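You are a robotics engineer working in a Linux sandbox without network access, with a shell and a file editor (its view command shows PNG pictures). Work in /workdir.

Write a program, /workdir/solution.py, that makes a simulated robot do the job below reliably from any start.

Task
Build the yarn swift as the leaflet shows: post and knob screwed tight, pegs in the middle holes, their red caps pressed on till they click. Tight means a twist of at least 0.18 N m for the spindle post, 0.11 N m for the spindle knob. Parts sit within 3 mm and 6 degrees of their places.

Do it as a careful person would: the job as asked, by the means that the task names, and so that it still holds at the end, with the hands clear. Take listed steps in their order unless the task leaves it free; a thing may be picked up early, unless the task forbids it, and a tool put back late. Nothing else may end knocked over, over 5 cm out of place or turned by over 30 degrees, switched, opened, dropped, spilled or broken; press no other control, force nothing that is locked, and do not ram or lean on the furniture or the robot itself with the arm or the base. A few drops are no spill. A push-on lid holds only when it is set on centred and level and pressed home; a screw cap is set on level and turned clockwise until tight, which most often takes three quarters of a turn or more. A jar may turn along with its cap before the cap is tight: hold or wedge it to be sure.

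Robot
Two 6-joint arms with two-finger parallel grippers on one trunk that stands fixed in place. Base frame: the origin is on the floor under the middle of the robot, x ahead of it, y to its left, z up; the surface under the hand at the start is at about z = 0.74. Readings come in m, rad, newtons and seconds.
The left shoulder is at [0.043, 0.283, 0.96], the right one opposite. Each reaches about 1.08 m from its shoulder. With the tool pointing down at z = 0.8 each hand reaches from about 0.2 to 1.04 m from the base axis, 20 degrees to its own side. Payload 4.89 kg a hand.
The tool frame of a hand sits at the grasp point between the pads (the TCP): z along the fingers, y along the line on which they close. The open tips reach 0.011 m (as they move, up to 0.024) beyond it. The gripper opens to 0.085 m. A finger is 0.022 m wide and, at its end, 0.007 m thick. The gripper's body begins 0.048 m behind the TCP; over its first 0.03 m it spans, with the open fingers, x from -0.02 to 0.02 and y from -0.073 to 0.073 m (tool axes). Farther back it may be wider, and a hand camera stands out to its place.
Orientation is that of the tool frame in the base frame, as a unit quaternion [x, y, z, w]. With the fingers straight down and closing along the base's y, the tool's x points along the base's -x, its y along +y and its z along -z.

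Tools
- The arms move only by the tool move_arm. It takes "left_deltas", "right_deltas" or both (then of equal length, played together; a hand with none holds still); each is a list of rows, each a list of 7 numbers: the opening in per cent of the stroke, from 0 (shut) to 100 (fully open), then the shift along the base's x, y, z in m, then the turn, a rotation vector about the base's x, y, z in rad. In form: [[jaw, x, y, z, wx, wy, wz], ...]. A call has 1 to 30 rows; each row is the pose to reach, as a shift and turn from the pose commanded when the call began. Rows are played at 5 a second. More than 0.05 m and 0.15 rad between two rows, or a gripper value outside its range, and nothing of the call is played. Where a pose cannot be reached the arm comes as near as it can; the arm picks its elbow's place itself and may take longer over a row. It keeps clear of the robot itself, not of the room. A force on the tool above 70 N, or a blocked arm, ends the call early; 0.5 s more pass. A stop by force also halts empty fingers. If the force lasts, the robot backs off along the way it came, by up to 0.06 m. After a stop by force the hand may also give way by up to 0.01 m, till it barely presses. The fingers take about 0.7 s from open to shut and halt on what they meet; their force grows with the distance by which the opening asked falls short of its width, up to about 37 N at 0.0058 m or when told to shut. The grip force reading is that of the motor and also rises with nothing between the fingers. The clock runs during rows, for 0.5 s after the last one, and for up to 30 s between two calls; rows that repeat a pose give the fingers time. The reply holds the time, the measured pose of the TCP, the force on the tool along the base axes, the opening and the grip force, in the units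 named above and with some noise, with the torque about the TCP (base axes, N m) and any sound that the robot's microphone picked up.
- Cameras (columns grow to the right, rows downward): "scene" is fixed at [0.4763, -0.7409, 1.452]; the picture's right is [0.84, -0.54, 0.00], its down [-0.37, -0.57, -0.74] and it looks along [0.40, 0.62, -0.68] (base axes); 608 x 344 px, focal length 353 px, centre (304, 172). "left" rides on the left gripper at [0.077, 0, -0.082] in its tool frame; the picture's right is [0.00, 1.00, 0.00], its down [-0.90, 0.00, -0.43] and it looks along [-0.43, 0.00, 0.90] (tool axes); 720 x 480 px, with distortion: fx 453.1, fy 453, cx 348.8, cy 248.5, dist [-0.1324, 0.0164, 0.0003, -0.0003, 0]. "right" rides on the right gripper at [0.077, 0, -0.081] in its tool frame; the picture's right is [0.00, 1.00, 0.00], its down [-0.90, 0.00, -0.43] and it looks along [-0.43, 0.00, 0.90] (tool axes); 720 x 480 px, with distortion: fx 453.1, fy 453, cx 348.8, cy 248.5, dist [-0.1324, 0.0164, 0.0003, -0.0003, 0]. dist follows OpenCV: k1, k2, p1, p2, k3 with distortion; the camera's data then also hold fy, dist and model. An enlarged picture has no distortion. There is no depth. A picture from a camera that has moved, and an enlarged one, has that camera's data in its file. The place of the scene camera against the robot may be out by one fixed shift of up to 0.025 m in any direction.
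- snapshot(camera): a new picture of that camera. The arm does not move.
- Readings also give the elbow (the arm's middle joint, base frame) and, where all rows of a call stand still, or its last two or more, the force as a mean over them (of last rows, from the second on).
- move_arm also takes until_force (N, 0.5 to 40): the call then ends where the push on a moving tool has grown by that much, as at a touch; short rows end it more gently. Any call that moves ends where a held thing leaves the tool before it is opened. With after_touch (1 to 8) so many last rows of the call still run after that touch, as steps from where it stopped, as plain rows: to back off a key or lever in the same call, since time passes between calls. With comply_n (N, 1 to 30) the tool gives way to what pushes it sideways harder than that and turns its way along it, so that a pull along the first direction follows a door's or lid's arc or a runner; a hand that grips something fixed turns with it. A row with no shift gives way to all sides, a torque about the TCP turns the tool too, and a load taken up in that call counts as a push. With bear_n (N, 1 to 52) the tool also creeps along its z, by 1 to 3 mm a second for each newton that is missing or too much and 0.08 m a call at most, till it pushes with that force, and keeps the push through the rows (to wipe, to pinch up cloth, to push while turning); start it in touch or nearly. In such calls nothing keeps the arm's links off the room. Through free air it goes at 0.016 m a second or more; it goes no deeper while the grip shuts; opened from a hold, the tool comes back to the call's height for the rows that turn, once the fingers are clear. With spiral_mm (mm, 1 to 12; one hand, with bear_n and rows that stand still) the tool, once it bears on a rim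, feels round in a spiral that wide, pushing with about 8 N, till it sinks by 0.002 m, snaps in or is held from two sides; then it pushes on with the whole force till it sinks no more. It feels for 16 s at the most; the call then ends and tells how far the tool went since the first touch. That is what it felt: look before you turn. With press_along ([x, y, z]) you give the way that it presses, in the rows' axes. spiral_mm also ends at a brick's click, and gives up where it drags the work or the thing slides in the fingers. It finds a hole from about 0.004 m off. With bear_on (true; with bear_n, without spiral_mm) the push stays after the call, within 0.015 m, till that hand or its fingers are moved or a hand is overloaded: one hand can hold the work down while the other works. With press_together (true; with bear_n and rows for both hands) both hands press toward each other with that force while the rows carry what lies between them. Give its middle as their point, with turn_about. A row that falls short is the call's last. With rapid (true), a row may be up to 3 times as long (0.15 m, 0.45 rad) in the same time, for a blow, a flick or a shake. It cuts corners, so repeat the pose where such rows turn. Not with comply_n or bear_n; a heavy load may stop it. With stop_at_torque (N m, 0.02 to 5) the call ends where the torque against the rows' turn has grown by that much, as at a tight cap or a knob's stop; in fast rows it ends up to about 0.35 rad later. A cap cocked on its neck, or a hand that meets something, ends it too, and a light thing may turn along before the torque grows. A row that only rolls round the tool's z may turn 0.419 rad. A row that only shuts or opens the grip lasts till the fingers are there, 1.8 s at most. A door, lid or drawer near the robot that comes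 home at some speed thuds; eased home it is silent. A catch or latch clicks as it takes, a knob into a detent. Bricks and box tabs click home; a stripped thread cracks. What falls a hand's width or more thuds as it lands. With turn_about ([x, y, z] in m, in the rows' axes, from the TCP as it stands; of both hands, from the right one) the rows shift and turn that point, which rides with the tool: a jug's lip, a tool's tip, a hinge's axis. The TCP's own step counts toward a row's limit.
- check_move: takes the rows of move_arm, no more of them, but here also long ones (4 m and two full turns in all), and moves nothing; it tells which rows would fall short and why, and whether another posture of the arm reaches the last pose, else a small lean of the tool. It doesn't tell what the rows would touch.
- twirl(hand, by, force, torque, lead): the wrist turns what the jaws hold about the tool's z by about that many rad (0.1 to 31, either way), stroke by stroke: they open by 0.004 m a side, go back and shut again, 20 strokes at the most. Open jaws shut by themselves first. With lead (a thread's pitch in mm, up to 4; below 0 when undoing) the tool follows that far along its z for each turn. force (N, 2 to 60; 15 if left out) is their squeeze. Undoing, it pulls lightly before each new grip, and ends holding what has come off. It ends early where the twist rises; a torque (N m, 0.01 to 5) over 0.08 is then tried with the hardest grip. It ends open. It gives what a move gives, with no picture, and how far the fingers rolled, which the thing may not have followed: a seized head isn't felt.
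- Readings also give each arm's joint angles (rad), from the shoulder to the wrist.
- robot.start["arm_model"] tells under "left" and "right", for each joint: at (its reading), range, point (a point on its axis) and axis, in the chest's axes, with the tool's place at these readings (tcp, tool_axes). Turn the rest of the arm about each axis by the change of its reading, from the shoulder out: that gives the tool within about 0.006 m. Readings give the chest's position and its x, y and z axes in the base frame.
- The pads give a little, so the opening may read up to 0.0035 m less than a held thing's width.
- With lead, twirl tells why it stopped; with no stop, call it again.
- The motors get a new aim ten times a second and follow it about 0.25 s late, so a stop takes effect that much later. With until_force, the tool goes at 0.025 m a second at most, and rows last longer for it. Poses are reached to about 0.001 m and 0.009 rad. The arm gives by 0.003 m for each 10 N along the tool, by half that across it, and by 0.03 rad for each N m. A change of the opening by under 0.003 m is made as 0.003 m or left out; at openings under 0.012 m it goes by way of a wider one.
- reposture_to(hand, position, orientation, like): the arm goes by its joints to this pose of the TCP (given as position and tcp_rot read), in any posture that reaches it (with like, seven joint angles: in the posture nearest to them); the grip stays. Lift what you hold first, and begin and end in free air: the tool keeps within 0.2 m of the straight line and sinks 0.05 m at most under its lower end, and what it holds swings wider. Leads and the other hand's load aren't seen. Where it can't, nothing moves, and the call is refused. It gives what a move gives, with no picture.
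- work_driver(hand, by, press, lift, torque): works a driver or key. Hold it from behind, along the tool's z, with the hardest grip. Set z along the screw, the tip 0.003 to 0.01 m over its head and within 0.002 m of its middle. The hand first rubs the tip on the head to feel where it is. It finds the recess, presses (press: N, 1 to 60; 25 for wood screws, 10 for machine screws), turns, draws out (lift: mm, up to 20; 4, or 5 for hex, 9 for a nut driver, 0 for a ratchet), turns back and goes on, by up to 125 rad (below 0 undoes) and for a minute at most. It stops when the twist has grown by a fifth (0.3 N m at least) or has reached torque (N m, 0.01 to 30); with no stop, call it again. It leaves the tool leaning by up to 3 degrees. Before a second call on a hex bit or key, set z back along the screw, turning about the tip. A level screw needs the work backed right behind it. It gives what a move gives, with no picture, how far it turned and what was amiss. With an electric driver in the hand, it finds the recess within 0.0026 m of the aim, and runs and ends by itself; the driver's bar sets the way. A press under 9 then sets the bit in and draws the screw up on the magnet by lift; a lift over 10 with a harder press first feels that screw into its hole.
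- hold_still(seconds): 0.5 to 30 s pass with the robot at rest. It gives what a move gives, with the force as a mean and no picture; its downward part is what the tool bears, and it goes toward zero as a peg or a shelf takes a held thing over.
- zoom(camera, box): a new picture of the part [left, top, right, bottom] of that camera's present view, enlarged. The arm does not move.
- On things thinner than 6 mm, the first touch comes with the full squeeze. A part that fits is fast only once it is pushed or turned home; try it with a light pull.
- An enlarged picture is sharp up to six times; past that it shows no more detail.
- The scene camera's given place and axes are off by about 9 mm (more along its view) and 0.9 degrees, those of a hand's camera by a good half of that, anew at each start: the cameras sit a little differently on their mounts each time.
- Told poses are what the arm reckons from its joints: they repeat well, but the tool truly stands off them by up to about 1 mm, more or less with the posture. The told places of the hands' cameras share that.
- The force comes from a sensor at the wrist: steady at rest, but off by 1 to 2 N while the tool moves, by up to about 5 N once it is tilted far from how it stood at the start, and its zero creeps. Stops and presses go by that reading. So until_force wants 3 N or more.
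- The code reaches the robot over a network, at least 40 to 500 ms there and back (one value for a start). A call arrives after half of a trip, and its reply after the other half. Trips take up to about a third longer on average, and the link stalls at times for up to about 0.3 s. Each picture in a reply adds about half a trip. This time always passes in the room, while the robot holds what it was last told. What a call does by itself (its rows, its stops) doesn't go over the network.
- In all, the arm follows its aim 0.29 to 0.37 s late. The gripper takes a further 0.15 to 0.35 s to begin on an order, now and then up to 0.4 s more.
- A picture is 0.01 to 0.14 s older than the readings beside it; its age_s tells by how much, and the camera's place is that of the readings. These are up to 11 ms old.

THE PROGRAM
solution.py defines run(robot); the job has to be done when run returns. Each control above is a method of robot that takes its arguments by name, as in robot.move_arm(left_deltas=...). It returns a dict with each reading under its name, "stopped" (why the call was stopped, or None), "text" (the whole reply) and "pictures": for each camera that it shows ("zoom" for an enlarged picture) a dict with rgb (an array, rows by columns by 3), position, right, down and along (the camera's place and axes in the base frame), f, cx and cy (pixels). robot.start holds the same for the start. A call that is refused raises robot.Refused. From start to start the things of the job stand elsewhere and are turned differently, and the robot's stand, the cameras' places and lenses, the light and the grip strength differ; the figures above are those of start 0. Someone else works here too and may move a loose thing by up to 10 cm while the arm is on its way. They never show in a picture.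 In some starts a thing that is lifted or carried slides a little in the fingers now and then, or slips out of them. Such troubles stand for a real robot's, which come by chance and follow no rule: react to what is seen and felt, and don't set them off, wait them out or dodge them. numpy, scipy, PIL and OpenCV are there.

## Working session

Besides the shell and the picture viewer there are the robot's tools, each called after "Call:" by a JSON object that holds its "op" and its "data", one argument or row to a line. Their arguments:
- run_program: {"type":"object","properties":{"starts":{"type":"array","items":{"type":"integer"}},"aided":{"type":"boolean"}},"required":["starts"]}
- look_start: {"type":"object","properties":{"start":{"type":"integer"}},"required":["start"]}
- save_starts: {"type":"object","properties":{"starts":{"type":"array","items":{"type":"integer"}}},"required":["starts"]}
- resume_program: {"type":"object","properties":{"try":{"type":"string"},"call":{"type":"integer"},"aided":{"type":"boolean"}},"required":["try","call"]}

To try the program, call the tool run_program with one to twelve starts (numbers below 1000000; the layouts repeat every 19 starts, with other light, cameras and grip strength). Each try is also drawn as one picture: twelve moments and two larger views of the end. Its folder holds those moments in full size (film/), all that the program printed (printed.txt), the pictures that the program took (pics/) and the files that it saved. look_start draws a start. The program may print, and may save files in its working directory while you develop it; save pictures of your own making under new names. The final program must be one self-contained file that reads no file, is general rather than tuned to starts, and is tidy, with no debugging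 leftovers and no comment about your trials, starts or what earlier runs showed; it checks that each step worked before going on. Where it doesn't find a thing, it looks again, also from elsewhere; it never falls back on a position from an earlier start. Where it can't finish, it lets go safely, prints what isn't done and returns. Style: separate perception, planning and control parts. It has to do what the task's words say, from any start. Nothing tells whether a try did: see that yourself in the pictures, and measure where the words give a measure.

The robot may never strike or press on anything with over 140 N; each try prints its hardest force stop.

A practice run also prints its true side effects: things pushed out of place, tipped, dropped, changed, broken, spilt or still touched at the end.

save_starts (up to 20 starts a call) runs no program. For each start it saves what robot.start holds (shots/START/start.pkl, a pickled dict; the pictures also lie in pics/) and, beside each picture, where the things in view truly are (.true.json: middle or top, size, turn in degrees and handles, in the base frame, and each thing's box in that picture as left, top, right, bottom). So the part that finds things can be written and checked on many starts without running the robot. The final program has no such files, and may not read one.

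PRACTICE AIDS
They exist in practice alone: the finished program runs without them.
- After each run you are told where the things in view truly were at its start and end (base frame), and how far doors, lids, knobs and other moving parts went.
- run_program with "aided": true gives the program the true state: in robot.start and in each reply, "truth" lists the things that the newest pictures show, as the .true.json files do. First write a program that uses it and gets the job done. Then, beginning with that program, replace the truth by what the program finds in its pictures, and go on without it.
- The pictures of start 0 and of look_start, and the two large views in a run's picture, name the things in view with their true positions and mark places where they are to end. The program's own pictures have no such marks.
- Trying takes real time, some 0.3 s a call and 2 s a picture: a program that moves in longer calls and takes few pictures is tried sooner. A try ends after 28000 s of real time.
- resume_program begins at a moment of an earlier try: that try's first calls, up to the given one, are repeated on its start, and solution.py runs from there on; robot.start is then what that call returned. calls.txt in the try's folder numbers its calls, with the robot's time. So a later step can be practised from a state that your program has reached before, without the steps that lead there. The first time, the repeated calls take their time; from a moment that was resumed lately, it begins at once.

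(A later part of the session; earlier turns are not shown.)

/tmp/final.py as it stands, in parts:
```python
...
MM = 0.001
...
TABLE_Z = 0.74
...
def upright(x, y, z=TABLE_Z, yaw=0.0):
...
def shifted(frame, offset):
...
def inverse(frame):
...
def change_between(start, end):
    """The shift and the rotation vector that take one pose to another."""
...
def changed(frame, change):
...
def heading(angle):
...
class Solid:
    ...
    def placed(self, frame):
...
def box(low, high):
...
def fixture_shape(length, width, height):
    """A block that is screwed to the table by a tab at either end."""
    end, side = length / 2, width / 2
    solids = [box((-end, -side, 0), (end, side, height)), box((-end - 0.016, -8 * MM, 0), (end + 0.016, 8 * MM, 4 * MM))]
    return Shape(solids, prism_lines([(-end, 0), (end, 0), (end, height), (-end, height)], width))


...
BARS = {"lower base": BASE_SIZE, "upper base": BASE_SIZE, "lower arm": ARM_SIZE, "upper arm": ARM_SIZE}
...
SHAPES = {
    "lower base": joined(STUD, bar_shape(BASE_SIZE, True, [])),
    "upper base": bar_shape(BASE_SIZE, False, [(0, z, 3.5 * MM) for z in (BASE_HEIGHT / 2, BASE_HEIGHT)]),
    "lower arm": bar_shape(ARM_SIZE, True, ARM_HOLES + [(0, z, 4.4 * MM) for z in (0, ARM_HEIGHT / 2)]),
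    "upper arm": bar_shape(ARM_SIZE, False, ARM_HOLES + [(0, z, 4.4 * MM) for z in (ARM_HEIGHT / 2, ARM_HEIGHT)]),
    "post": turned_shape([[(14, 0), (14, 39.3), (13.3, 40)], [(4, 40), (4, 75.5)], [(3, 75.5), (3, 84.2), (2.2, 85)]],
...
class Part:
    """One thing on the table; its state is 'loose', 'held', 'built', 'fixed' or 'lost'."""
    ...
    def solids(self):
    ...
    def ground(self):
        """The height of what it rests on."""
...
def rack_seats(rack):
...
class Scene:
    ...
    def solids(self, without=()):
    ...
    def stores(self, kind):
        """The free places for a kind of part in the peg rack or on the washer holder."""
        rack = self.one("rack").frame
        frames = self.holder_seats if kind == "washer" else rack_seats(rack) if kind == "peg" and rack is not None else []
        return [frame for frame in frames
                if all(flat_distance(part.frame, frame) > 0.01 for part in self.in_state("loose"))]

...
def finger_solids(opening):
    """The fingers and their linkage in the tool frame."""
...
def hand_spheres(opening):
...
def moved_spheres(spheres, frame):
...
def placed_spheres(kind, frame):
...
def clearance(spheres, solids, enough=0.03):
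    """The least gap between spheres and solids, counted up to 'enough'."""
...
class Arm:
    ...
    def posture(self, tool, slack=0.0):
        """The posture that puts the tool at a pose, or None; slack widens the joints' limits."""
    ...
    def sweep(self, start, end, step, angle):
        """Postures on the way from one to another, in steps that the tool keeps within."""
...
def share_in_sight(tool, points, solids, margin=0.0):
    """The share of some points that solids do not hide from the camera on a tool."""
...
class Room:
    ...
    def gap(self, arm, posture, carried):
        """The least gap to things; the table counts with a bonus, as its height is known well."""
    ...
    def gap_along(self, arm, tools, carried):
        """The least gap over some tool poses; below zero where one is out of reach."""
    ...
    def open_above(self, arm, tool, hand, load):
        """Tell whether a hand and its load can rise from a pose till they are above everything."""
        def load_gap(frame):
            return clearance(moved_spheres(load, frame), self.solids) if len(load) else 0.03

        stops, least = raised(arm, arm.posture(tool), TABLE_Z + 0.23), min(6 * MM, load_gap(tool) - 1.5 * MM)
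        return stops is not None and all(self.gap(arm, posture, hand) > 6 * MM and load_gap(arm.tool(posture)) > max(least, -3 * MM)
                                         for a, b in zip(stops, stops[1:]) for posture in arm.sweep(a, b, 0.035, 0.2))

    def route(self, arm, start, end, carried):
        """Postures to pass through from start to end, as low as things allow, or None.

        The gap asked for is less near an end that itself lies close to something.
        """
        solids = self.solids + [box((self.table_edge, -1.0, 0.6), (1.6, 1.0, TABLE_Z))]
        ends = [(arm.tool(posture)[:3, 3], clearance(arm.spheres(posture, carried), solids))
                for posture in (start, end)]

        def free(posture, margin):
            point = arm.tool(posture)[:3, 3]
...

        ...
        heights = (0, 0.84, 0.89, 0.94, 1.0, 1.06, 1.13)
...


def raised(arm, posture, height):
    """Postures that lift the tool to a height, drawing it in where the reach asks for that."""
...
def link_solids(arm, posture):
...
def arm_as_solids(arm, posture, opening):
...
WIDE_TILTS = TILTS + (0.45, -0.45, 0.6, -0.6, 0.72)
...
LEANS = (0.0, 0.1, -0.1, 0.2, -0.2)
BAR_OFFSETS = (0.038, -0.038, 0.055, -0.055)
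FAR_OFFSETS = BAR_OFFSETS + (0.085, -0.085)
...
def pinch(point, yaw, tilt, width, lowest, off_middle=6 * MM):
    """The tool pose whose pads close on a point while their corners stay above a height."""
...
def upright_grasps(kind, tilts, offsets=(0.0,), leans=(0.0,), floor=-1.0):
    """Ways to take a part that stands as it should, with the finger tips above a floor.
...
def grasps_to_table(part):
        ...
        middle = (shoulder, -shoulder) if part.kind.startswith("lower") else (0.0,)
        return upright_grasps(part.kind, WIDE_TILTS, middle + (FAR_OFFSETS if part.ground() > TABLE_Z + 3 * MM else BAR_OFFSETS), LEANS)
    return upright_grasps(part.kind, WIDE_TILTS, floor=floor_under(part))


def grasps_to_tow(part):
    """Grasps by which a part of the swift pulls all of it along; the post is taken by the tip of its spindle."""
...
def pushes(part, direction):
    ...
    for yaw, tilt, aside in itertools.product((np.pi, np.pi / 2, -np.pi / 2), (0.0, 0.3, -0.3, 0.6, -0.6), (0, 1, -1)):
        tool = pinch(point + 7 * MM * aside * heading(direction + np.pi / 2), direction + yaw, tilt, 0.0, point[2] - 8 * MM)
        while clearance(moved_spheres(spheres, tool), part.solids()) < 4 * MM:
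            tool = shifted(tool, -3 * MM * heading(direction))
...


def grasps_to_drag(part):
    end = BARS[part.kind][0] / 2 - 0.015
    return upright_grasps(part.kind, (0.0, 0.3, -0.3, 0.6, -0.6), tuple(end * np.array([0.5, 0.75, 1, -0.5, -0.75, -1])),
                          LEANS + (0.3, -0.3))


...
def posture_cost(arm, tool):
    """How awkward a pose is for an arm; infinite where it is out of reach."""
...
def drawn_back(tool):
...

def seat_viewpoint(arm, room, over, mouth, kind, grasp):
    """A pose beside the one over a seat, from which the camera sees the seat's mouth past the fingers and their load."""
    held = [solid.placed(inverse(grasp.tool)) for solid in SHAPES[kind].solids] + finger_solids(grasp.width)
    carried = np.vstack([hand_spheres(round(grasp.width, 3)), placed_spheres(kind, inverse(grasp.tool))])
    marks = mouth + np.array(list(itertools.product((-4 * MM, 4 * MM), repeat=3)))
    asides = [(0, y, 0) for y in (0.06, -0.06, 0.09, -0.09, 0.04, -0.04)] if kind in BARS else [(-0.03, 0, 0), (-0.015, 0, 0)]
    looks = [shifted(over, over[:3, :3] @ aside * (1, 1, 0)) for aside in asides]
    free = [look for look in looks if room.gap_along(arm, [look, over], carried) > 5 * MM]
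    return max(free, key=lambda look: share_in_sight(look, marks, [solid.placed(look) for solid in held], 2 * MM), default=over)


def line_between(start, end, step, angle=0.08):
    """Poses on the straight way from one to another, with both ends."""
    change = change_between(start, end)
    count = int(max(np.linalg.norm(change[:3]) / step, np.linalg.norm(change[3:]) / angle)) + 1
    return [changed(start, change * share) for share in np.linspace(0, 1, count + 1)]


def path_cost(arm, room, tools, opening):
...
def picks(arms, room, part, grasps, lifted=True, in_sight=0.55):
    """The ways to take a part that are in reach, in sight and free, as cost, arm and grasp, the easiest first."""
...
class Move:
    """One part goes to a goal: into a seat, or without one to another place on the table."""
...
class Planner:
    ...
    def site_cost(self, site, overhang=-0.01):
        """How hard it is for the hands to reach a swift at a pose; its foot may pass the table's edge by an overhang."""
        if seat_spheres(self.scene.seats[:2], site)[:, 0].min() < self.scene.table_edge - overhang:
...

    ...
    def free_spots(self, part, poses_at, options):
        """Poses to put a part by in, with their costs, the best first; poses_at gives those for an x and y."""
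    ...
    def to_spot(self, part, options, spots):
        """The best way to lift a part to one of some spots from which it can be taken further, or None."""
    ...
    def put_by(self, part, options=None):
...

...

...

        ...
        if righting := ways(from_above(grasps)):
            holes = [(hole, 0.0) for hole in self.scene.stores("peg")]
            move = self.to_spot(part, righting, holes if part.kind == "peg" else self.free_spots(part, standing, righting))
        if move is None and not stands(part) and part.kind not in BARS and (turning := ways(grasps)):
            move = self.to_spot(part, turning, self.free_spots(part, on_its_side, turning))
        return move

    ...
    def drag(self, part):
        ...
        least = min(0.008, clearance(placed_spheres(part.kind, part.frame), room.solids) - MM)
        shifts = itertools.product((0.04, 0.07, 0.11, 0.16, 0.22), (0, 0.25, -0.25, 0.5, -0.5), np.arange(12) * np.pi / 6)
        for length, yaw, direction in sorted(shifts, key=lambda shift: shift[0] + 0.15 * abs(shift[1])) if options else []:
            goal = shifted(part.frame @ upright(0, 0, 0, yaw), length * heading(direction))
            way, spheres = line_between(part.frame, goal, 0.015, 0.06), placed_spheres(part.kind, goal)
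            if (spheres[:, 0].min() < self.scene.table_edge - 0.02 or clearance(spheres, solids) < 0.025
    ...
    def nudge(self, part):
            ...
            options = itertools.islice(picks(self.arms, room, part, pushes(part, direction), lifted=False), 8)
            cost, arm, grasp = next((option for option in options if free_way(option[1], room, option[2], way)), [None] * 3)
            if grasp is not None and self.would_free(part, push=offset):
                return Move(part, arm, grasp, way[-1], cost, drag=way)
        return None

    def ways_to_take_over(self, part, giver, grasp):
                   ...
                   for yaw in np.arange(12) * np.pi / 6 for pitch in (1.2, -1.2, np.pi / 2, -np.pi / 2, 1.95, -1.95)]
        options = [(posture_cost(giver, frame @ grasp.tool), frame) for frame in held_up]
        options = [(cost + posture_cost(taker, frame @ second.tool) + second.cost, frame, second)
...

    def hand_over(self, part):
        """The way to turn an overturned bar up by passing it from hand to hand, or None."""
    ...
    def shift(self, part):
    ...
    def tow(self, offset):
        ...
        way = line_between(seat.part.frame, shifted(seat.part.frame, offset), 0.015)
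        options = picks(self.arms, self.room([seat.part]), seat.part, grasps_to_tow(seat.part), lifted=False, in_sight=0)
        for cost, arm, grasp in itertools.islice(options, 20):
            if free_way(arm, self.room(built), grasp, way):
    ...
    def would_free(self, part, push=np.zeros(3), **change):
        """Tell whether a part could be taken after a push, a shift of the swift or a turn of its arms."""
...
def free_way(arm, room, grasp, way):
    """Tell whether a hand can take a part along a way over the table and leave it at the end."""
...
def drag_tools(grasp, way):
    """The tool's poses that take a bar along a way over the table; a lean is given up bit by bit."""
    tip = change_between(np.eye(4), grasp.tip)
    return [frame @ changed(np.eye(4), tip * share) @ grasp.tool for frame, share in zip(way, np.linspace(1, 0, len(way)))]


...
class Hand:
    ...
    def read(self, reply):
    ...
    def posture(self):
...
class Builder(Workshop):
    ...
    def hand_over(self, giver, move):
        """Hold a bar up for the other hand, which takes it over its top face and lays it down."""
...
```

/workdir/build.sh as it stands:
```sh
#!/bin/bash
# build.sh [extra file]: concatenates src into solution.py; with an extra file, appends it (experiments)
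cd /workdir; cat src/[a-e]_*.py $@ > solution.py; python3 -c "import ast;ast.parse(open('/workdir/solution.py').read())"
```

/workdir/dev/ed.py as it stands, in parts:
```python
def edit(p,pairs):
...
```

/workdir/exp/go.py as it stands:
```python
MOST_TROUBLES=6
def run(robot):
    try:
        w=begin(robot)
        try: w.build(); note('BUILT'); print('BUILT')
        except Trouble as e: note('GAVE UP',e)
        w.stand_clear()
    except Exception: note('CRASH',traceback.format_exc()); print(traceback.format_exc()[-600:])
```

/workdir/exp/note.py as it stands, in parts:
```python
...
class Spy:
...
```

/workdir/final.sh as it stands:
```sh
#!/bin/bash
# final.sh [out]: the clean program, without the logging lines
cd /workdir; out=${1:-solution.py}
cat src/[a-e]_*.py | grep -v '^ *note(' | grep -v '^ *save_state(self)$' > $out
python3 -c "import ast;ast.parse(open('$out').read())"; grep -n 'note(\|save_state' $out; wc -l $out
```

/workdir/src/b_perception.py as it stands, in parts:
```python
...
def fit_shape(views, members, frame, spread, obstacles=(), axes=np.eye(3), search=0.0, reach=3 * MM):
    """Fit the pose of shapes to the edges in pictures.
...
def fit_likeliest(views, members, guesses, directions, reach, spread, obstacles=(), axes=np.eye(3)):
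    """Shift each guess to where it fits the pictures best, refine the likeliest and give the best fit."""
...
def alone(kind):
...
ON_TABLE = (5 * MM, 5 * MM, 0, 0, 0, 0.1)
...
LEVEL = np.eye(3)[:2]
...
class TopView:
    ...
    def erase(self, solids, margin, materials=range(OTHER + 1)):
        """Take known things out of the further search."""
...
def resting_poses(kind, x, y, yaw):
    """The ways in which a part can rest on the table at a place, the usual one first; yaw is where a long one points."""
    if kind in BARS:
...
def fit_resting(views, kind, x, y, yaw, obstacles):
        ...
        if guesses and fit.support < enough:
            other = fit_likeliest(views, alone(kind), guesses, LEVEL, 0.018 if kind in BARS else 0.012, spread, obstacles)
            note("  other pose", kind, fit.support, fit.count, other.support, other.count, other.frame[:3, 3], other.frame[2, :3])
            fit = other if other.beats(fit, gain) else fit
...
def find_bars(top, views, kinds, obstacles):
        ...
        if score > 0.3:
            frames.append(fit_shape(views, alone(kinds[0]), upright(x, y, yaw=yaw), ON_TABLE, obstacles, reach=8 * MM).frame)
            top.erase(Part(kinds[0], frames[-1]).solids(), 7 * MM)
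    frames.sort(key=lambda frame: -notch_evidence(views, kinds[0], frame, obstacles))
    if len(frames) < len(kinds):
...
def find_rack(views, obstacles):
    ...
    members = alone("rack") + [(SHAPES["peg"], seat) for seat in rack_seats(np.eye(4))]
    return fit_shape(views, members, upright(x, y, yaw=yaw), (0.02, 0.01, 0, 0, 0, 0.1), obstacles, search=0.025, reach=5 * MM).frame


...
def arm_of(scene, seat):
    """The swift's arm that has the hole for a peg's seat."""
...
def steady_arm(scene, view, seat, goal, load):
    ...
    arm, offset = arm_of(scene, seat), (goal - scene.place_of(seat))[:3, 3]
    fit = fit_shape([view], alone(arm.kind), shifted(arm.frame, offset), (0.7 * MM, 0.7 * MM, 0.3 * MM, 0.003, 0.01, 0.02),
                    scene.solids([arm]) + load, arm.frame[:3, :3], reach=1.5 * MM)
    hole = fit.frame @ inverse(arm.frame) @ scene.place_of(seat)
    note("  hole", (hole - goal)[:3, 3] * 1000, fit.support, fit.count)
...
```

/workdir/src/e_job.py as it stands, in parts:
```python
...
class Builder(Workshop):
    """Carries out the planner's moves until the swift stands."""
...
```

```bash
cd /workdir; cat > /tmp/e3.py <<'E'
exec(open('/workdir/dev/ed.py').read())
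edit('src/a_model.py',[
('''    solids = [box((-end, -side, 0), (end, side, height)), box((-end - 0.016, -8 * MM, 0), (end + 0.016, 8 * MM, 4 * MM))]
''','''    solids = [box((-end, -side, 0), (end, side, height)),
              box((-end - 0.016, -8 * MM, 0), (end + 0.016, 8 * MM, 4 * MM))]
'''),
('''        frames = self.holder_seats if kind == "washer" else rack_seats(rack) if kind == "peg" and rack is not None else []
''','''        frames = {"washer": self.holder_seats, "peg": [] if rack is None else rack_seats(rack)}.get(kind, [])
'''),
])
edit('src/b_perception.py',[
('"""The ways in which a part can rest on the table at a place, the usual one first; yaw is where a long one points."""',
 '"""The ways in which a part can rest on the table, the usual one first; yaw is where a long one points."""'),
('''            other = fit_likeliest(views, alone(kind), guesses, LEVEL, 0.018 if kind in BARS else 0.012, spread, obstacles)
''','''            reach = 0.018 if kind in BARS else 0.012
            other = fit_likeliest(views, alone(kind), guesses, LEVEL, reach, spread, obstacles)
'''),
('''            frames.append(fit_shape(views, alone(kinds[0]), upright(x, y, yaw=yaw), ON_TABLE, obstacles, reach=8 * MM).frame)
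            top.erase(Part(kinds[0], frames[-1]).solids(), 7 * MM)
''','''            fit = fit_shape(views, alone(kinds[0]), upright(x, y, yaw=yaw), ON_TABLE, obstacles, reach=8 * MM)
            frames.append(fit.frame)
            top.erase(Part(kinds[0], fit.frame).solids(), 7 * MM)
'''),
('''    return fit_shape(views, members, upright(x, y, yaw=yaw), (0.02, 0.01, 0, 0, 0, 0.1), obstacles, search=0.025, reach=5 * MM).frame
''','''    spread = (0.02, 0.01, 0, 0, 0, 0.1)
    return fit_shape(views, members, upright(x, y, yaw=yaw), spread, obstacles, search=0.025, reach=5 * MM).frame
'''),
('''    fit = fit_shape([view], alone(arm.kind), shifted(arm.frame, offset), (0.7 * MM, 0.7 * MM, 0.3 * MM, 0.003, 0.01, 0.02),
                    scene.solids([arm]) + load, arm.frame[:3, :3], reach=1.5 * MM)
''','''    spread = (0.7 * MM, 0.7 * MM, 0.3 * MM, 0.003, 0.01, 0.02)
    fit = fit_shape([view], alone(arm.kind), shifted(arm.frame, offset), spread, scene.solids([arm]) + load,
                    arm.frame[:3, :3], reach=1.5 * MM)
'''),
])
edit('src/c_planning.py',[
(('        def load_gap(frame):','    def route('),'''        def load_gap(frame):
            return clearance(moved_spheres(load, frame), self.solids) if len(load) else 0.03

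        stops = raised(arm, arm.posture(tool), TABLE_Z + 0.23)
        least = np.clip(load_gap(tool) - 1.5 * MM, -3 * MM, 6 * MM)
        return stops is not None and all(self.gap(arm, posture, hand) > 6 * MM and load_gap(arm.tool(posture)) > least
                                         for a, b in zip(stops, stops[1:]) for posture in arm.sweep(a, b, 0.035, 0.2))

'''),
('''        return upright_grasps(part.kind, WIDE_TILTS, middle + (FAR_OFFSETS if part.ground() > TABLE_Z + 3 * MM else BAR_OFFSETS), LEANS)
''','''        offsets = FAR_OFFSETS if part.ground() > TABLE_Z + 3 * MM else BAR_OFFSETS
        return upright_grasps(part.kind, WIDE_TILTS, middle + offsets, LEANS)
'''),
('''        tool = pinch(point + 7 * MM * aside * heading(direction + np.pi / 2), direction + yaw, tilt, 0.0, point[2] - 8 * MM)
''','''        behind = point + 7 * MM * aside * heading(direction + np.pi / 2)
        tool = pinch(behind, direction + yaw, tilt, 0.0, point[2] - 8 * MM)
'''),
('''    end = BARS[part.kind][0] / 2 - 0.015
    return upright_grasps(part.kind, (0.0, 0.3, -0.3, 0.6, -0.6), tuple(end * np.array([0.5, 0.75, 1, -0.5, -0.75, -1])),
                          LEANS + (0.3, -0.3))
''','''    offsets = (BARS[part.kind][0] / 2 - 0.015) * np.array([0.5, 0.75, 1, -0.5, -0.75, -1])
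    return upright_grasps(part.kind, (0.0, 0.3, -0.3, 0.6, -0.6), tuple(offsets), LEANS + (0.3, -0.3))
'''),
(('def seat_viewpoint(','def line_between('),'''def seat_viewpoint(arm, room, over, mouth, kind, grasp):
    """A pose beside the one over a seat, from which the camera sees its mouth past the fingers and their load."""
    def share_seen(look):
        return share_in_sight(look, marks, [solid.placed(look) for solid in held], 2 * MM)

    held = [solid.placed(inverse(grasp.tool)) for solid in SHAPES[kind].solids] + finger_solids(grasp.width)
    carried = np.vstack([hand_spheres(round(grasp.width, 3)), placed_spheres(kind, inverse(grasp.tool))])
    marks = mouth + np.array(list(itertools.product((-4 * MM, 4 * MM), repeat=3)))
    sideways = [(0, y, 0) for y in (0.06, -0.06, 0.09, -0.09, 0.04, -0.04)]
    asides = sideways if kind in BARS else [(-0.03, 0, 0), (-0.015, 0, 0)]
    looks = [shifted(over, over[:3, :3] @ aside * (1, 1, 0)) for aside in asides]
    free = [look for look in looks if room.gap_along(arm, [look, over], carried) > 5 * MM]
    return max(free, key=share_seen, default=over)


'''),
('"""How hard it is for the hands to reach a swift at a pose; its foot may pass the table\'s edge by an overhang."""',
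 '"""How hard it is to reach a swift at a pose; its foot may pass the table\'s edge by an overhang."""'),
('''            holes = [(hole, 0.0) for hole in self.scene.stores("peg")]
            move = self.to_spot(part, righting, holes if part.kind == "peg" else self.free_spots(part, standing, righting))
''','''            holes = [(hole, 0.0) for hole in self.scene.stores("peg")]
            spots = holes if part.kind == "peg" else self.free_spots(part, standing, righting)
            move = self.to_spot(part, righting, spots)
'''),
('''        shifts = itertools.product((0.04, 0.07, 0.11, 0.16, 0.22), (0, 0.25, -0.25, 0.5, -0.5), np.arange(12) * np.pi / 6)
        for length, yaw, direction in sorted(shifts, key=lambda shift: shift[0] + 0.15 * abs(shift[1])) if options else []:
''','''        shifts = itertools.product((0.04, 0.07, 0.11, 0.16, 0.22), (0, 0.25, -0.25, 0.5, -0.5),
                                   np.arange(12) * np.pi / 6 if options else [])
        for length, yaw, direction in sorted(shifts, key=lambda shift: shift[0] + 0.15 * abs(shift[1])):
'''),
('''            cost, arm, grasp = next((option for option in options if free_way(option[1], room, option[2], way)), [None] * 3)
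            if grasp is not None and self.would_free(part, push=offset):
                return Move(part, arm, grasp, way[-1], cost, drag=way)
''','''            moves = (Move(part, arm, grasp, way[-1], cost, drag=way) for cost, arm, grasp in options
                     if free_way(arm, room, grasp, way))
            if (move := next(moves, None)) and self.would_free(part, push=offset):
                return move
'''),
(('        options = [(posture_cost(giver, frame @ grasp.tool), frame)','    def hand_over('),'''        seconds = [second for second in upright_grasps(part.kind, (0.6, -0.6), BAR_OFFSETS)[::-1]
                   if second.opening > second.width + 0.012]
        options = [(posture_cost(giver, frame @ grasp.tool), frame) for frame in held_up]
        options = [(cost + posture_cost(taker, frame @ second.tool) + second.cost, frame, second)
                   for cost, frame in options if cost < 1.2 for second in seconds]
        room = self.room([part])
        for cost, frame, second in sorted(options, key=lambda option: option[0]):
            if cost == np.inf:
                return
            giving, taking = ([tool, drawn_back(tool)] for tool in (frame @ grasp.tool, frame @ second.tool))
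            bar = placed_spheres(part.kind, frame)
            if clearance(bar, room.solids) < 0.02 or path_cost(giver, room, giving, grasp.opening) > 0:
                continue
            body = [solid for tool in giving for solid in arm_as_solids(giver, giver.posture(tool), grasp.opening)]
            links = link_solids(giver, giver.posture(giving[0])) + link_solids(taker, taker.posture(taking[0]))
            if path_cost(taker, self.room([part], body), taking, second.opening) == 0 and clearance(bar, links) > 0.015:
                yield frame, taker, second

'''),
('''        options = picks(self.arms, self.room([seat.part]), seat.part, grasps_to_tow(seat.part), lifted=False, in_sight=0)
''','''        grasps = grasps_to_tow(seat.part)
        options = picks(self.arms, self.room([seat.part]), seat.part, grasps, lifted=False, in_sight=0)
'''),
('''    tip = change_between(np.eye(4), grasp.tip)
    return [frame @ changed(np.eye(4), tip * share) @ grasp.tool for frame, share in zip(way, np.linspace(1, 0, len(way)))]
''','''    tip, shares = change_between(np.eye(4), grasp.tip), np.linspace(1, 0, len(way))
    return [frame @ changed(np.eye(4), tip * share) @ grasp.tool for frame, share in zip(way, shares)]
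'''),
])
E
python3 /tmp/e3.py; ./final.sh /tmp/final.py; awk 'length>120{print FNR": "length": "$0}' /tmp/final.py; cat dev/fake.py | head -40; cat dev/plan.py | head -50
```

```text
2868 /tmp/final.py
# smoke test with a fake robot: fake.py RUN CALL [exp files]; perception results are forced to "as expected"
exec(open('/workdir/dev/sv.py').read())
import traceback
run,call=sys.argv[1],int(sys.argv[2])
for f in sys.argv[3:]: exec(open(f).read())
class Fake:
    Refused=ZeroDivisionError
    def __init__(s,w):
        s.start=dict(_st); s.w=w; s.tool={k:h.aim.copy() for k,h in w.hands.items()}; s.width={k:.085 for k in s.tool}; s.heard=''
    def reply(s):
        r=dict(stopped=None,heard=s.heard,text='',time_s=0); s.heard=''
        for k,t in s.tool.items():
            r.update({k+'_position':t[:3,3]+np.random.randn(3)*.0003,k+'_tcp_rot':Rotation.from_matrix(t[:3,:3]).as_quat(),k+'_contact_force':[0,0,0],k+'_wrist_torque':[0,0,0],k+'_width':s.width[k]})
        return r
    def move_arm(s,**k):
        for side in s.tool:
            if side+'_deltas' in k:
                rows=np.array(k[side+'_deltas']); assert len(rows)<=30
                s.tool[side]=changed(s.tool[side],rows[-1,1:]); s.width[side]=rows[-1,0]*.00085+.008
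        return s.reply()
    def pic(s,side):
        p=dict(_st['pictures'][side]); f=s.tool[side]@_cam(side); p.update(position=f[:3,3],right=f[:3,0],down=f[:3,1],along=f[:3,2]); return p
    def snapshot(s,camera): return dict(pictures={camera:s.pic(camera)})
    def zoom(s,camera,box): return dict(pictures={'zoom':s.pic(camera)})
w=state(run,call); w.link.robot=Fake(w)
for h in w.hands.values(): h.read(w.link.robot.reply())
locate_part=lambda scene,views,part:part.frame
locate_load=lambda views,part,*a:part.frame
locate_seat=lambda scene,view,seat,load:scene.place_of(seat)
refit_swift=lambda *a:True
m=w.planner.next_move(); w.carry_out(m); print('done',m.part.kind,m.part.state)
# planning-only dry run over the detected layouts (optionally shaken): python3 dev/plan.py [seed] [layouts...]
import sys,glob,pickle,time; sys.path[:0]=['/workdir','/workdir/dev']
for _f in sorted(glob.glob('/workdir/src/[a-c]_*.py')): exec(compile(open(_f).read(),_f,'exec'))
from draw import draw
from tools import montage
L=pickle.load(open('/workdir/dev/layouts.pkl','rb'))
def scene_of(i,seed=0):
    l=L[i]; s=Scene(); s.table_edge=l['edge']; s.leaflet=Solid(*l['leaf'])
    for k,f in l['parts']:
        next(p for p in s.all_of(k) if p.state=='lost').settle(f.copy(),'fixed' if k in('rack','holder') else 'loose')
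    rng=np.random.default_rng(seed*100+i)
    if seed:
        for p in s.parts:
            if p.kind in('rack','holder','peg','washer'): continue
            for _ in range(30):
                f=shifted(pose(p.frame[:3,3],turn(UP,rng.normal()*0.25)@p.frame[:3,:3]),heading(rng.uniform(0,6.3))*rng.uniform(0,0.07))
                sp=placed_spheres(p.kind,f)
                if clearance(sp,s.solids([p]))>0.012 and sp[:,0].min()>s.table_edge+0.01 and min(np.hypot(f[0,3]-.06,abs(f[1,3])-.42),9)<1.03: p.frame=f; break
    return s
def work(a):
    i,seed=a; s=scene_of(i,seed); P=Planner(s,[Arm('left'),Arm('right')]); t=time.time(); out=[]; worst=0
    s.site=s.base=s.rotor=P.choose_site(); ok=True
    for n in range(55):
        if not s.open_seats(): break
        t1=time.time()
        try: m=P.next_move()
        except Trouble as e: out.append('!!'+str(e)); ok=False; break
        worst=max(worst,time.time()-t1)
        if m.seat: 
            was=m.part.state=='built'; s.fill(m.seat,m.part); m.seat.fast=was or m.part.kind!='cap'
            if was and m.part.kind=='cap':
                if m.partner: m.partner.seat.fast=True; out.append(f'P{m.grasp.cost:.1f}/{m.partner.grasp.cost:.1f}')
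                else: out.append('SINGLE')
            if m.cost>3: out.append(f'({m.part.kind} {m.cost:.1f})')
        else:
            m.part.frame=m.goal; lean=np.linalg.norm(change_between(np.eye(4),m.grasp.tip)[3:])
            if m.part.kind!='post' or m.cost>4: out.append(('DRAG ' if m.drag else '')+m.part.kind+(f' lean{lean:.1f}' if lean>.01 else '')+f' {m.cost:.1f}')
    else: out.append('!!LOOP'); ok=False
    print(i,s.base[:2,3].round(2),round(np.degrees(yaw_of(s.base))),f'{time.time()-t:.0f}s/{worst:.0f}',', '.join(out),flush=True)
    return ok,draw(s.parts,s.leaflet,s.table_edge,f'{i} {seed}')
if __name__=='__main__':
    from multiprocessing import Pool
    seed=int(sys.argv[1]) if len(sys.argv)>1 else 0; ids=[int(x) for x in sys.argv[2:]] or range(19)
    with Pool(2) as Q: r=Q.map(work,[(i,seed) for i in ids],1)
    bad=[im for ok,im in r if not ok]
    if bad: montage(bad,min(3,len(bad)),'/tmp/a.png')
```

```bash
cd /workdir; grep "PICK peg" runs/054_start8/log.txt | head -2; cat > /tmp/stub.py <<'E'
steady_arm=lambda sc,v,seat,goal,load: arm_of(sc,seat).frame
E
c=$(grep "PICK peg" runs/054_start8/log.txt | head -1 | cut -d' ' -f1); python3 dev/fake.py 054_start8 $c 2>&1 | tail -4 | cut -c1-200;  python3 dev/fake.py 054_start8 $c /tmp/stub.py 2>&1 | tail -5| cut -c1-200; head -12 dev/topple.py | cut -c1-220
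```

```text
462 PICK peg seat right 0.0 0.176 [ 0.75 -0.33  0.76] [-0.07  0.68  1.51  0.    0.   -0.07]
493 PICK peg seat right 0.0 0.192 [ 0.85 -0.33  0.76] [-0.06  0.9   1.1   0.    0.   -0.06]
    goal = self.insert(hand, move)
  File "/workdir/src/e_job.py", line 316, in insert
    raise Trouble(f"the {seat.kind} does not go into its seat")
Trouble: the peg does not go into its seat
 lowered [ 0.24  0.38 11.24] [0 0 0] [0 0 0]
  hole [-1.15  1.14  2.7 ] 0.0728744939271255 247
 START PEG 0.35 dip -2.702762336620257 r -0.09882740165812166
 lowered [0.07 0.37 0.67] [0 0 0] [0 0 0]
done peg built
# planning-only: a part lies toppled somewhere when its turn comes.  topple.py N KIND:PITCH:ROLL ...   (N may be a list a,b,c)
exec(open('/workdir/dev/plan.py').read().split("def work")[0])
exec('def play'+open('/workdir/dev/sim.py').read().split('def play')[1].split('def job')[0])
def setup(kind,pitch,roll,n):
    rng=np.random.default_rng(n+len(kind)*1000); i=int(rng.integers(19)); s=scene_of(i); P=Planner(s,[Arm('left'),Arm('right')])
    s.site=s.base=s.rotor=P.choose_site(); target=[x for x in s.seats if x.kind==kind][-1]
    for seat in s.seats[:s.seats.index(target)]:
        s.fill(seat,next(p for p in s.all_of(seat.kind) if p.state=='loose')); seat.fast=True
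    for p in s.in_state('loose'):
        if any(clearance(placed_spheres(p.kind,p.frame),q.solids())<.02 for q in s.in_state('built')): p.state='lost'
    part=next(p for p in s.all_of(kind) if p.state!='built'); o=part.frame[:2,3].copy(); part.state='loose'
    for _ in range(6000):
```

```bash
cd /workdir; cat > exp/nat.py <<'E'
_co=Builder.carry_out
def carry_out(self,move):
    if Spy.t>2600: raise RuntimeError('time cap')
    return _co(self,move)
Builder.carry_out=carry_out
E
sed -i 's/^MOST_TROUBLES=6/MOST_TROUBLES=10/' exp/go.py; ./build.sh exp/note.py exp/nat.py exp/go.py; tail -3 dev/topple.py | cut -c1-250; (nice python3 dev/topple.py 3 "lower base:0:3.1416" "upper arm:0:1.5708" "post:1.5708:0" "cap:1.5708:0" "peg:1.5708:0" "knob:1.5708:0" > /tmp/topple.txt 2>&1; nice python3 dev/plan.py > /tmp/plan.txt 2>&1) & 
```

```text
    with Pool(2) as Q: r=Q.map(work,jobs,1)
    bad=[im for ok,im in r if not ok]; print(len(bad),'bad of',len(r))
    if bad: montage(bad[:12],min(3,len(bad)),'/tmp/a.png')
```

Call:
{"op": "run_program", "data": {
  "starts": [19,20,21,22,23,24,25,26,27,28,29,30]
}}

```text
start 19: the program ran to its end; ended at 1323 s after 694 calls; force stops 0; side effects: none; picture: runs/055_start19/film.png
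truly, at the start (base frame, m): 
truly, at the end (base frame, m): studded foot bar middle [0.732, -0.082, 0.756], turned -120.0 degrees; cross foot bar middle [0.731, -0.082, 0.751], turned 150.0 degrees; swift arm middle [0.732, -0.083, 0.824], turned -121.0 degrees; swift arm middle [0.732, -0.083, 0.824], turned -31.0 degrees; brass washer middle [0.731, -0.082, 0.834], turned -121.0 degrees; yarn peg middle [0.66, -0.203, 0.866], turned -76.0 degrees; yarn peg middle [0.612, -0.011, 0.867], turned -61.0 degrees; yarn peg middle [0.853, -0.155, 0.865], turned -76.0 degrees; yarn peg middle [0.804, 0.038, 0.866], turned -60.0 degrees; spindle post middle [0.732, -0.082, 0.804], turned 154.0 degrees; spindle knob middle [0.732, -0.082, 0.849], turned 41.0 degrees; peg cap middle [0.612, -0.011, 0.919], turned -99.0 degrees; peg cap middle [0.66, -0.203, 0.918], turned 104.0 degrees; peg cap middle [0.853, -0.155, 0.917], turned -112.0 degrees; peg cap middle [0.804, 0.038, 0.918], turned 106.0 degrees
BUILT

start 20: the program ran to its end; ended at 1383 s after 701 calls; force stops 0; side effects: none; picture: runs/055_start20/film.png
truly, at the start (base frame, m): 
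truly, at the end (base frame, m): studded foot bar middle [0.736, -0.098, 0.756], turned -115.0 degrees; cross foot bar middle [0.736, -0.098, 0.751], turned 155.0 degrees; swift arm middle [0.736, -0.098, 0.824], turned 64.0 degrees; swift arm middle [0.736, -0.098, 0.824], turned -26.0 degrees; brass washer middle [0.736, -0.098, 0.834], turned -93.0 degrees; yarn peg middle [0.675, -0.224, 0.866], turned -86.0 degrees; yarn peg middle [0.609, -0.036, 0.865], turned -71.0 degrees; yarn peg middle [0.861, -0.159, 0.867], turned -86.0 degrees; yarn peg middle [0.796, 0.029, 0.866], turned -70.0 degrees; spindle post middle [0.736, -0.098, 0.804], turned 24.0 degrees; spindle knob middle [0.736, -0.098, 0.849], turned -2.0 degrees; peg cap middle [0.609, -0.036, 0.917], turned -76.0 degrees; peg cap middle [0.675, -0.224, 0.918], turned -101.0 degrees; peg cap middle [0.86, -0.159, 0.919], turned -108.0 degrees; peg cap middle [0.796, 0.029, 0.918], turned -127.0 degrees
BUILT

start 21: the program ran to its end; ended at 1379 s after 687 calls; force stops 0; side effects: none; picture: runs/055_start21/film.png
truly, at the start (base frame, m): 
truly, at the end (base frame, m): studded foot bar middle [0.733, -0.084, 0.756], turned 62.0 degrees; cross foot bar middle [0.733, -0.084, 0.751], turned 154.0 degrees; swift arm middle [0.733, -0.084, 0.824], turned 64.0 degrees; swift arm middle [0.733, -0.084, 0.824], turned -26.0 degrees; brass washer middle [0.734, -0.085, 0.834], turned -117.0 degrees; yarn peg middle [0.672, -0.21, 0.866], turned -86.0 degrees; yarn peg middle [0.608, -0.022, 0.866], turned -71.0 degrees; yarn peg middle [0.859, -0.146, 0.866], turned -86.0 degrees; yarn peg middle [0.795, 0.041, 0.866], turned -71.0 degrees; spindle post middle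 [0.733, -0.084, 0.804], turned -175.0 degrees; spindle knob middle [0.733, -0.084, 0.849], turned 21.0 degrees; peg cap middle [0.608, -0.022, 0.918], turned 85.0 degrees; peg cap middle [0.672, -0.21, 0.918], turned 132.0 degrees; peg cap middle [0.859, -0.146, 0.918], turned -46.0 degrees; peg cap middle [0.795, 0.041, 0.918], turned 154.0 degrees
Looking again: the post left the left hand
BUILT

start 22: the program ran to its end; ended at 1300 s after 664 calls; force stops 0; side effects: none; picture: runs/055_start22/film.png
truly, at the start (base frame, m): 
truly, at the end (base frame, m): studded foot bar middle [0.717, -0.041, 0.756], turned 48.0 degrees; cross foot bar middle [0.717, -0.041, 0.751], turned 138.0 degrees; swift arm middle [0.717, -0.041, 0.824], turned -135.0 degrees; swift arm middle [0.717, -0.042, 0.824], turned -45.0 degrees; brass washer middle [0.718, -0.041, 0.834], turned -121.0 degrees; yarn peg middle [0.619, -0.141, 0.866], turned -74.0 degrees; yarn peg middle [0.816, -0.14, 0.866], turned -75.0 degrees; yarn peg middle [0.617, 0.057, 0.866], turned -60.0 degrees; yarn peg middle [0.815, 0.058, 0.866], turned -60.0 degrees; spindle post middle [0.717, -0.041, 0.804], turned 21.0 degrees; spindle knob middle [0.717, -0.041, 0.849], turned 93.0 degrees; peg cap middle [0.617, 0.057, 0.918], turned -148.0 degrees; peg cap middle [0.619, -0.141, 0.918], turned -65.0 degrees; peg cap middle [0.816, -0.14, 0.918], turned 36.0 degrees; peg cap middle [0.815, 0.058, 0.918], turned 32.0 degrees
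BUILT

start 23: the program ran to its end; ended at 1359 s after 701 calls; force stops 0; side effects: none; picture: runs/055_start23/film.png
truly, at the start (base frame, m): 
truly, at the end (base frame, m): studded foot bar middle [0.733, -0.12, 0.756], turned -116.0 degrees; cross foot bar middle [0.733, -0.12, 0.751], turned 154.0 degrees; swift arm middle [0.733, -0.12, 0.824], turned -118.0 degrees; swift arm middle [0.733, -0.12, 0.824], turned -28.0 degrees; brass washer middle [0.733, -0.12, 0.834], turned -118.0 degrees; yarn peg middle [0.668, -0.244, 0.866], turned -73.0 degrees; yarn peg middle [0.61, -0.055, 0.867], turned -58.0 degrees; yarn peg middle [0.857, -0.186, 0.866], turned -88.0 degrees; yarn peg middle [0.8, 0.004, 0.866], turned -73.0 degrees; spindle post middle [0.733, -0.12, 0.804], turned -62.0 degrees; spindle knob middle [0.733, -0.12, 0.849], turned -135.0 degrees; peg cap middle [0.858, -0.186, 0.917], turned -112.0 degrees; peg cap middle [0.61, -0.055, 0.919], turned -1.0 degrees; peg cap middle [0.668, -0.244, 0.918], turned -88.0 degrees; peg cap middle [0.8, 0.004, 0.918], turned 124.0 degrees
BUILT

start 24: the program ran to its end; ended at 1249 s after 662 calls; force stops 0; side effects: none; picture: runs/055_start24/film.png
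truly, at the start (base frame, m): 
truly, at the end (base frame, m): studded foot bar middle [0.733, -0.097, 0.756], turned 62.0 degrees; cross foot bar middle [0.733, -0.097, 0.751], turned -27.0 degrees; swift arm middle [0.733, -0.097, 0.824], turned 63.0 degrees; swift arm middle [0.732, -0.097, 0.824], turned -27.0 degrees; brass washer middle [0.733, -0.098, 0.834], turned -119.0 degrees; yarn peg middle [0.669, -0.221, 0.866], turned -88.0 degrees; yarn peg middle [0.608, -0.033, 0.865], turned -72.0 degrees; yarn peg middle [0.856, -0.162, 0.867], turned -87.0 degrees; yarn peg middle [0.797, 0.028, 0.866], turned -73.0 degrees; spindle post middle [0.733, -0.097, 0.804], turned 155.0 degrees; spindle knob middle [0.733, -0.097, 0.849], turned 167.0 degrees; peg cap middle [0.607, -0.033, 0.917], turned 19.0 degrees; peg cap middle [0.856, -0.161, 0.919], turned 4.0 degrees; peg cap middle [0.669, -0.221, 0.918], turned -173.0 degrees; peg cap middle [0.797, 0.028, 0.918], turned -172.0 degrees
Looking again: the upper base is not where it was
BUILT

start 25: the program ran to its end; ended at 1421 s after 672 calls; force stops 0; side effects: none; picture: runs/055_start25/film.png
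truly, at the start (base frame, m): 
truly, at the end (base frame, m): studded foot bar middle [0.735, -0.103, 0.756], turned 60.0 degrees; cross foot bar middle [0.735, -0.102, 0.751], turned -29.0 degrees; swift arm middle [0.735, -0.103, 0.824], turned 59.0 degrees; swift arm middle [0.736, -0.103, 0.824], turned -31.0 degrees; brass washer middle [0.735, -0.103, 0.834], turned -123.0 degrees; yarn peg middle [0.663, -0.223, 0.866], turned -76.0 degrees; yarn peg middle [0.615, -0.031, 0.867], turned -61.0 degrees; yarn peg middle [0.856, -0.174, 0.865], turned -76.0 degrees; yarn peg middle [0.808, 0.017, 0.866], turned -61.0 degrees; spindle post middle [0.735, -0.103, 0.804], turned 154.0 degrees; spindle knob middle [0.735, -0.103, 0.849], turned 22.0 degrees; peg cap middle [0.616, -0.032, 0.919], turned -27.0 degrees; peg cap middle [0.857, -0.174, 0.917], turned 151.0 degrees; peg cap middle [0.663, -0.223, 0.918], turned 10.0 degrees; peg cap middle [0.808, 0.017, 0.918], turned -75.0 degrees
BUILT

start 26: the program ran to its end; ended at 1809 s after 810 calls; force stops 0; side effects: none; picture: runs/055_start26/film.png
truly, at the start (base frame, m): 
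truly, at the end (base frame, m): studded foot bar middle [0.732, -0.078, 0.756], turned 60.0 degrees; cross foot bar middle [0.731, -0.078, 0.751], turned 151.0 degrees; swift arm middle [0.732, -0.078, 0.824], turned 59.0 degrees; swift arm middle [0.732, -0.078, 0.824], turned -31.0 degrees; brass washer middle [0.732, -0.078, 0.834], turned -120.0 degrees; yarn peg middle [0.661, -0.198, 0.866], turned -75.0 degrees; yarn peg middle [0.612, -0.006, 0.867], turned -47.0 degrees; yarn peg middle [0.853, -0.149, 0.865], turned -75.0 degrees; yarn peg middle [0.803, 0.043, 0.866], turned -60.0 degrees; spindle post middle [0.732, -0.078, 0.804], turned -55.0 degrees; spindle knob middle [0.732, -0.078, 0.849], turned 78.0 degrees; peg cap middle [0.612, -0.006, 0.919], turned 76.0 degrees; peg cap middle [0.661, -0.198, 0.918], turned -82.0 degrees; peg cap middle [0.853, -0.15, 0.917], turned 65.0 degrees; peg cap middle [0.803, 0.043, 0.918], turned -27.0 degrees
Looking again: the cap left the right hand
Looking again: the post left the left hand
Looking again: the knob has to be gripped anew
Looking again: the cap left the right hand
BUILT

start 27: the program ran to its end; ended at 1811 s after 742 calls; force stops 0; side effects: none; picture: runs/055_start27/film.png
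truly, at the start (base frame, m): 
truly, at the end (base frame, m): studded foot bar middle [0.732, -0.097, 0.756], turned -114.0 degrees; cross foot bar middle [0.732, -0.098, 0.751], turned -23.0 degrees; swift arm middle [0.732, -0.098, 0.824], turned 64.0 degrees; swift arm middle [0.732, -0.097, 0.824], turned -26.0 degrees; brass washer middle [0.732, -0.098, 0.834], turned -117.0 degrees; yarn peg middle [0.671, -0.223, 0.866], turned -86.0 degrees; yarn peg middle [0.607, -0.036, 0.867], turned -86.0 degrees; yarn peg middle [0.859, -0.159, 0.865], turned -86.0 degrees; yarn peg middle [0.795, 0.028, 0.866], turned -86.0 degrees; spindle post middle [0.732, -0.097, 0.804], turned 160.0 degrees; spindle knob middle [0.732, -0.097, 0.849], turned -88.0 degrees; peg cap middle [0.607, -0.036, 0.919], turned -70.0 degrees; peg cap middle [0.671, -0.223, 0.918], turned -66.0 degrees; peg cap middle [0.859, -0.159, 0.917], turned -135.0 degrees; peg cap middle [0.795, 0.028, 0.918], turned 64.0 degrees
Looking again: the spacer left the left hand
Looking again: the lower arm left the left hand
BUILT

start 28: the program ran to its end; ended at 1538 s after 746 calls; force stops 0; side effects: none; picture: runs/055_start28/film.png
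truly, at the start (base frame, m): 
truly, at the end (base frame, m): studded foot bar middle [0.733, -0.039, 0.756], turned 62.0 degrees; cross foot bar middle [0.732, -0.039, 0.751], turned -27.0 degrees; swift arm middle [0.733, -0.039, 0.824], turned 62.0 degrees; swift arm middle [0.732, -0.039, 0.824], turned -29.0 degrees; brass washer middle [0.733, -0.039, 0.834], turned -119.0 degrees; yarn peg middle [0.666, -0.162, 0.866], turned -73.0 degrees; yarn peg middle [0.609, 0.028, 0.865], turned -44.0 degrees; yarn peg middle [0.855, -0.106, 0.867], turned -74.0 degrees; yarn peg middle [0.799, 0.084, 0.866], turned -58.0 degrees; spindle post middle [0.733, -0.039, 0.804], turned 156.0 degrees; spindle knob middle [0.733, -0.039, 0.849], turned -40.0 degrees; peg cap middle [0.799, 0.084, 0.918], turned -83.0 degrees; peg cap middle [0.666, -0.162, 0.918], turned 38.0 degrees; peg cap middle [0.855, -0.105, 0.919], turned 18.0 degrees; peg cap middle [0.609, 0.028, 0.917], turned -105.0 degrees
BUILT

start 29: the program ran to its end; ended at 1558 s after 779 calls; force stops 0; side effects: none; picture: runs/055_start29/film.png
truly, at the start (base frame, m): 
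truly, at the end (base frame, m): studded foot bar middle [0.728, -0.101, 0.756], turned 62.0 degrees; cross foot bar middle [0.728, -0.101, 0.751], turned -28.0 degrees; swift arm middle [0.729, -0.101, 0.824], turned 62.0 degrees; swift arm middle [0.729, -0.101, 0.824], turned -28.0 degrees; brass washer middle [0.728, -0.101, 0.834], turned -118.0 degrees; yarn peg middle [0.662, -0.225, 0.866], turned -88.0 degrees; yarn peg middle [0.606, -0.035, 0.867], turned -58.0 degrees; yarn peg middle [0.852, -0.168, 0.865], turned -88.0 degrees; yarn peg middle [0.795, 0.022, 0.866], turned -73.0 degrees; spindle post middle [0.728, -0.101, 0.804], turned 166.0 degrees; spindle knob middle [0.728, -0.101, 0.849], turned 145.0 degrees; peg cap middle [0.662, -0.225, 0.918], turned -132.0 degrees; peg cap middle [0.606, -0.035, 0.919], turned -121.0 degrees; peg cap middle [0.852, -0.168, 0.917], turned -132.0 degrees; peg cap middle [0.795, 0.022, 0.918], turned 81.0 degrees
Looking again: the upper base left the right hand
Looking again: the post left the left hand
Looking again: the post left the left hand
BUILT

start 30: the program ran to its end; ended at 1368 s after 683 calls; force stops 0; side effects: none; picture: runs/055_start30/film.png
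truly, at the start (base frame, m): 
truly, at the end (base frame, m): studded foot bar middle [0.731, -0.103, 0.756], turned 63.0 degrees; cross foot bar middle [0.731, -0.103, 0.751], turned 154.0 degrees; swift arm middle [0.731, -0.104, 0.824], turned 64.0 degrees; swift arm middle [0.731, -0.104, 0.824], turned -26.0 degrees; brass washer middle [0.731, -0.104, 0.834], turned -116.0 degrees; yarn peg middle [0.669, -0.229, 0.866], turned -72.0 degrees; yarn peg middle [0.605, -0.044, 0.867], turned -56.0 degrees; yarn peg middle [0.858, -0.165, 0.865], turned -86.0 degrees; yarn peg middle [0.793, 0.022, 0.866], turned -71.0 degrees; spindle post middle [0.731, -0.103, 0.804], turned 156.0 degrees; spindle knob middle [0.731, -0.103, 0.849], turned 41.0 degrees; peg cap middle [0.858, -0.165, 0.917], turned 128.0 degrees; peg cap middle [0.793, 0.022, 0.918], turned -178.0 degrees; peg cap middle [0.669, -0.229, 0.918], turned -23.0 degrees; peg cap middle [0.606, -0.044, 0.919], turned 179.0 degrees
BUILT
```

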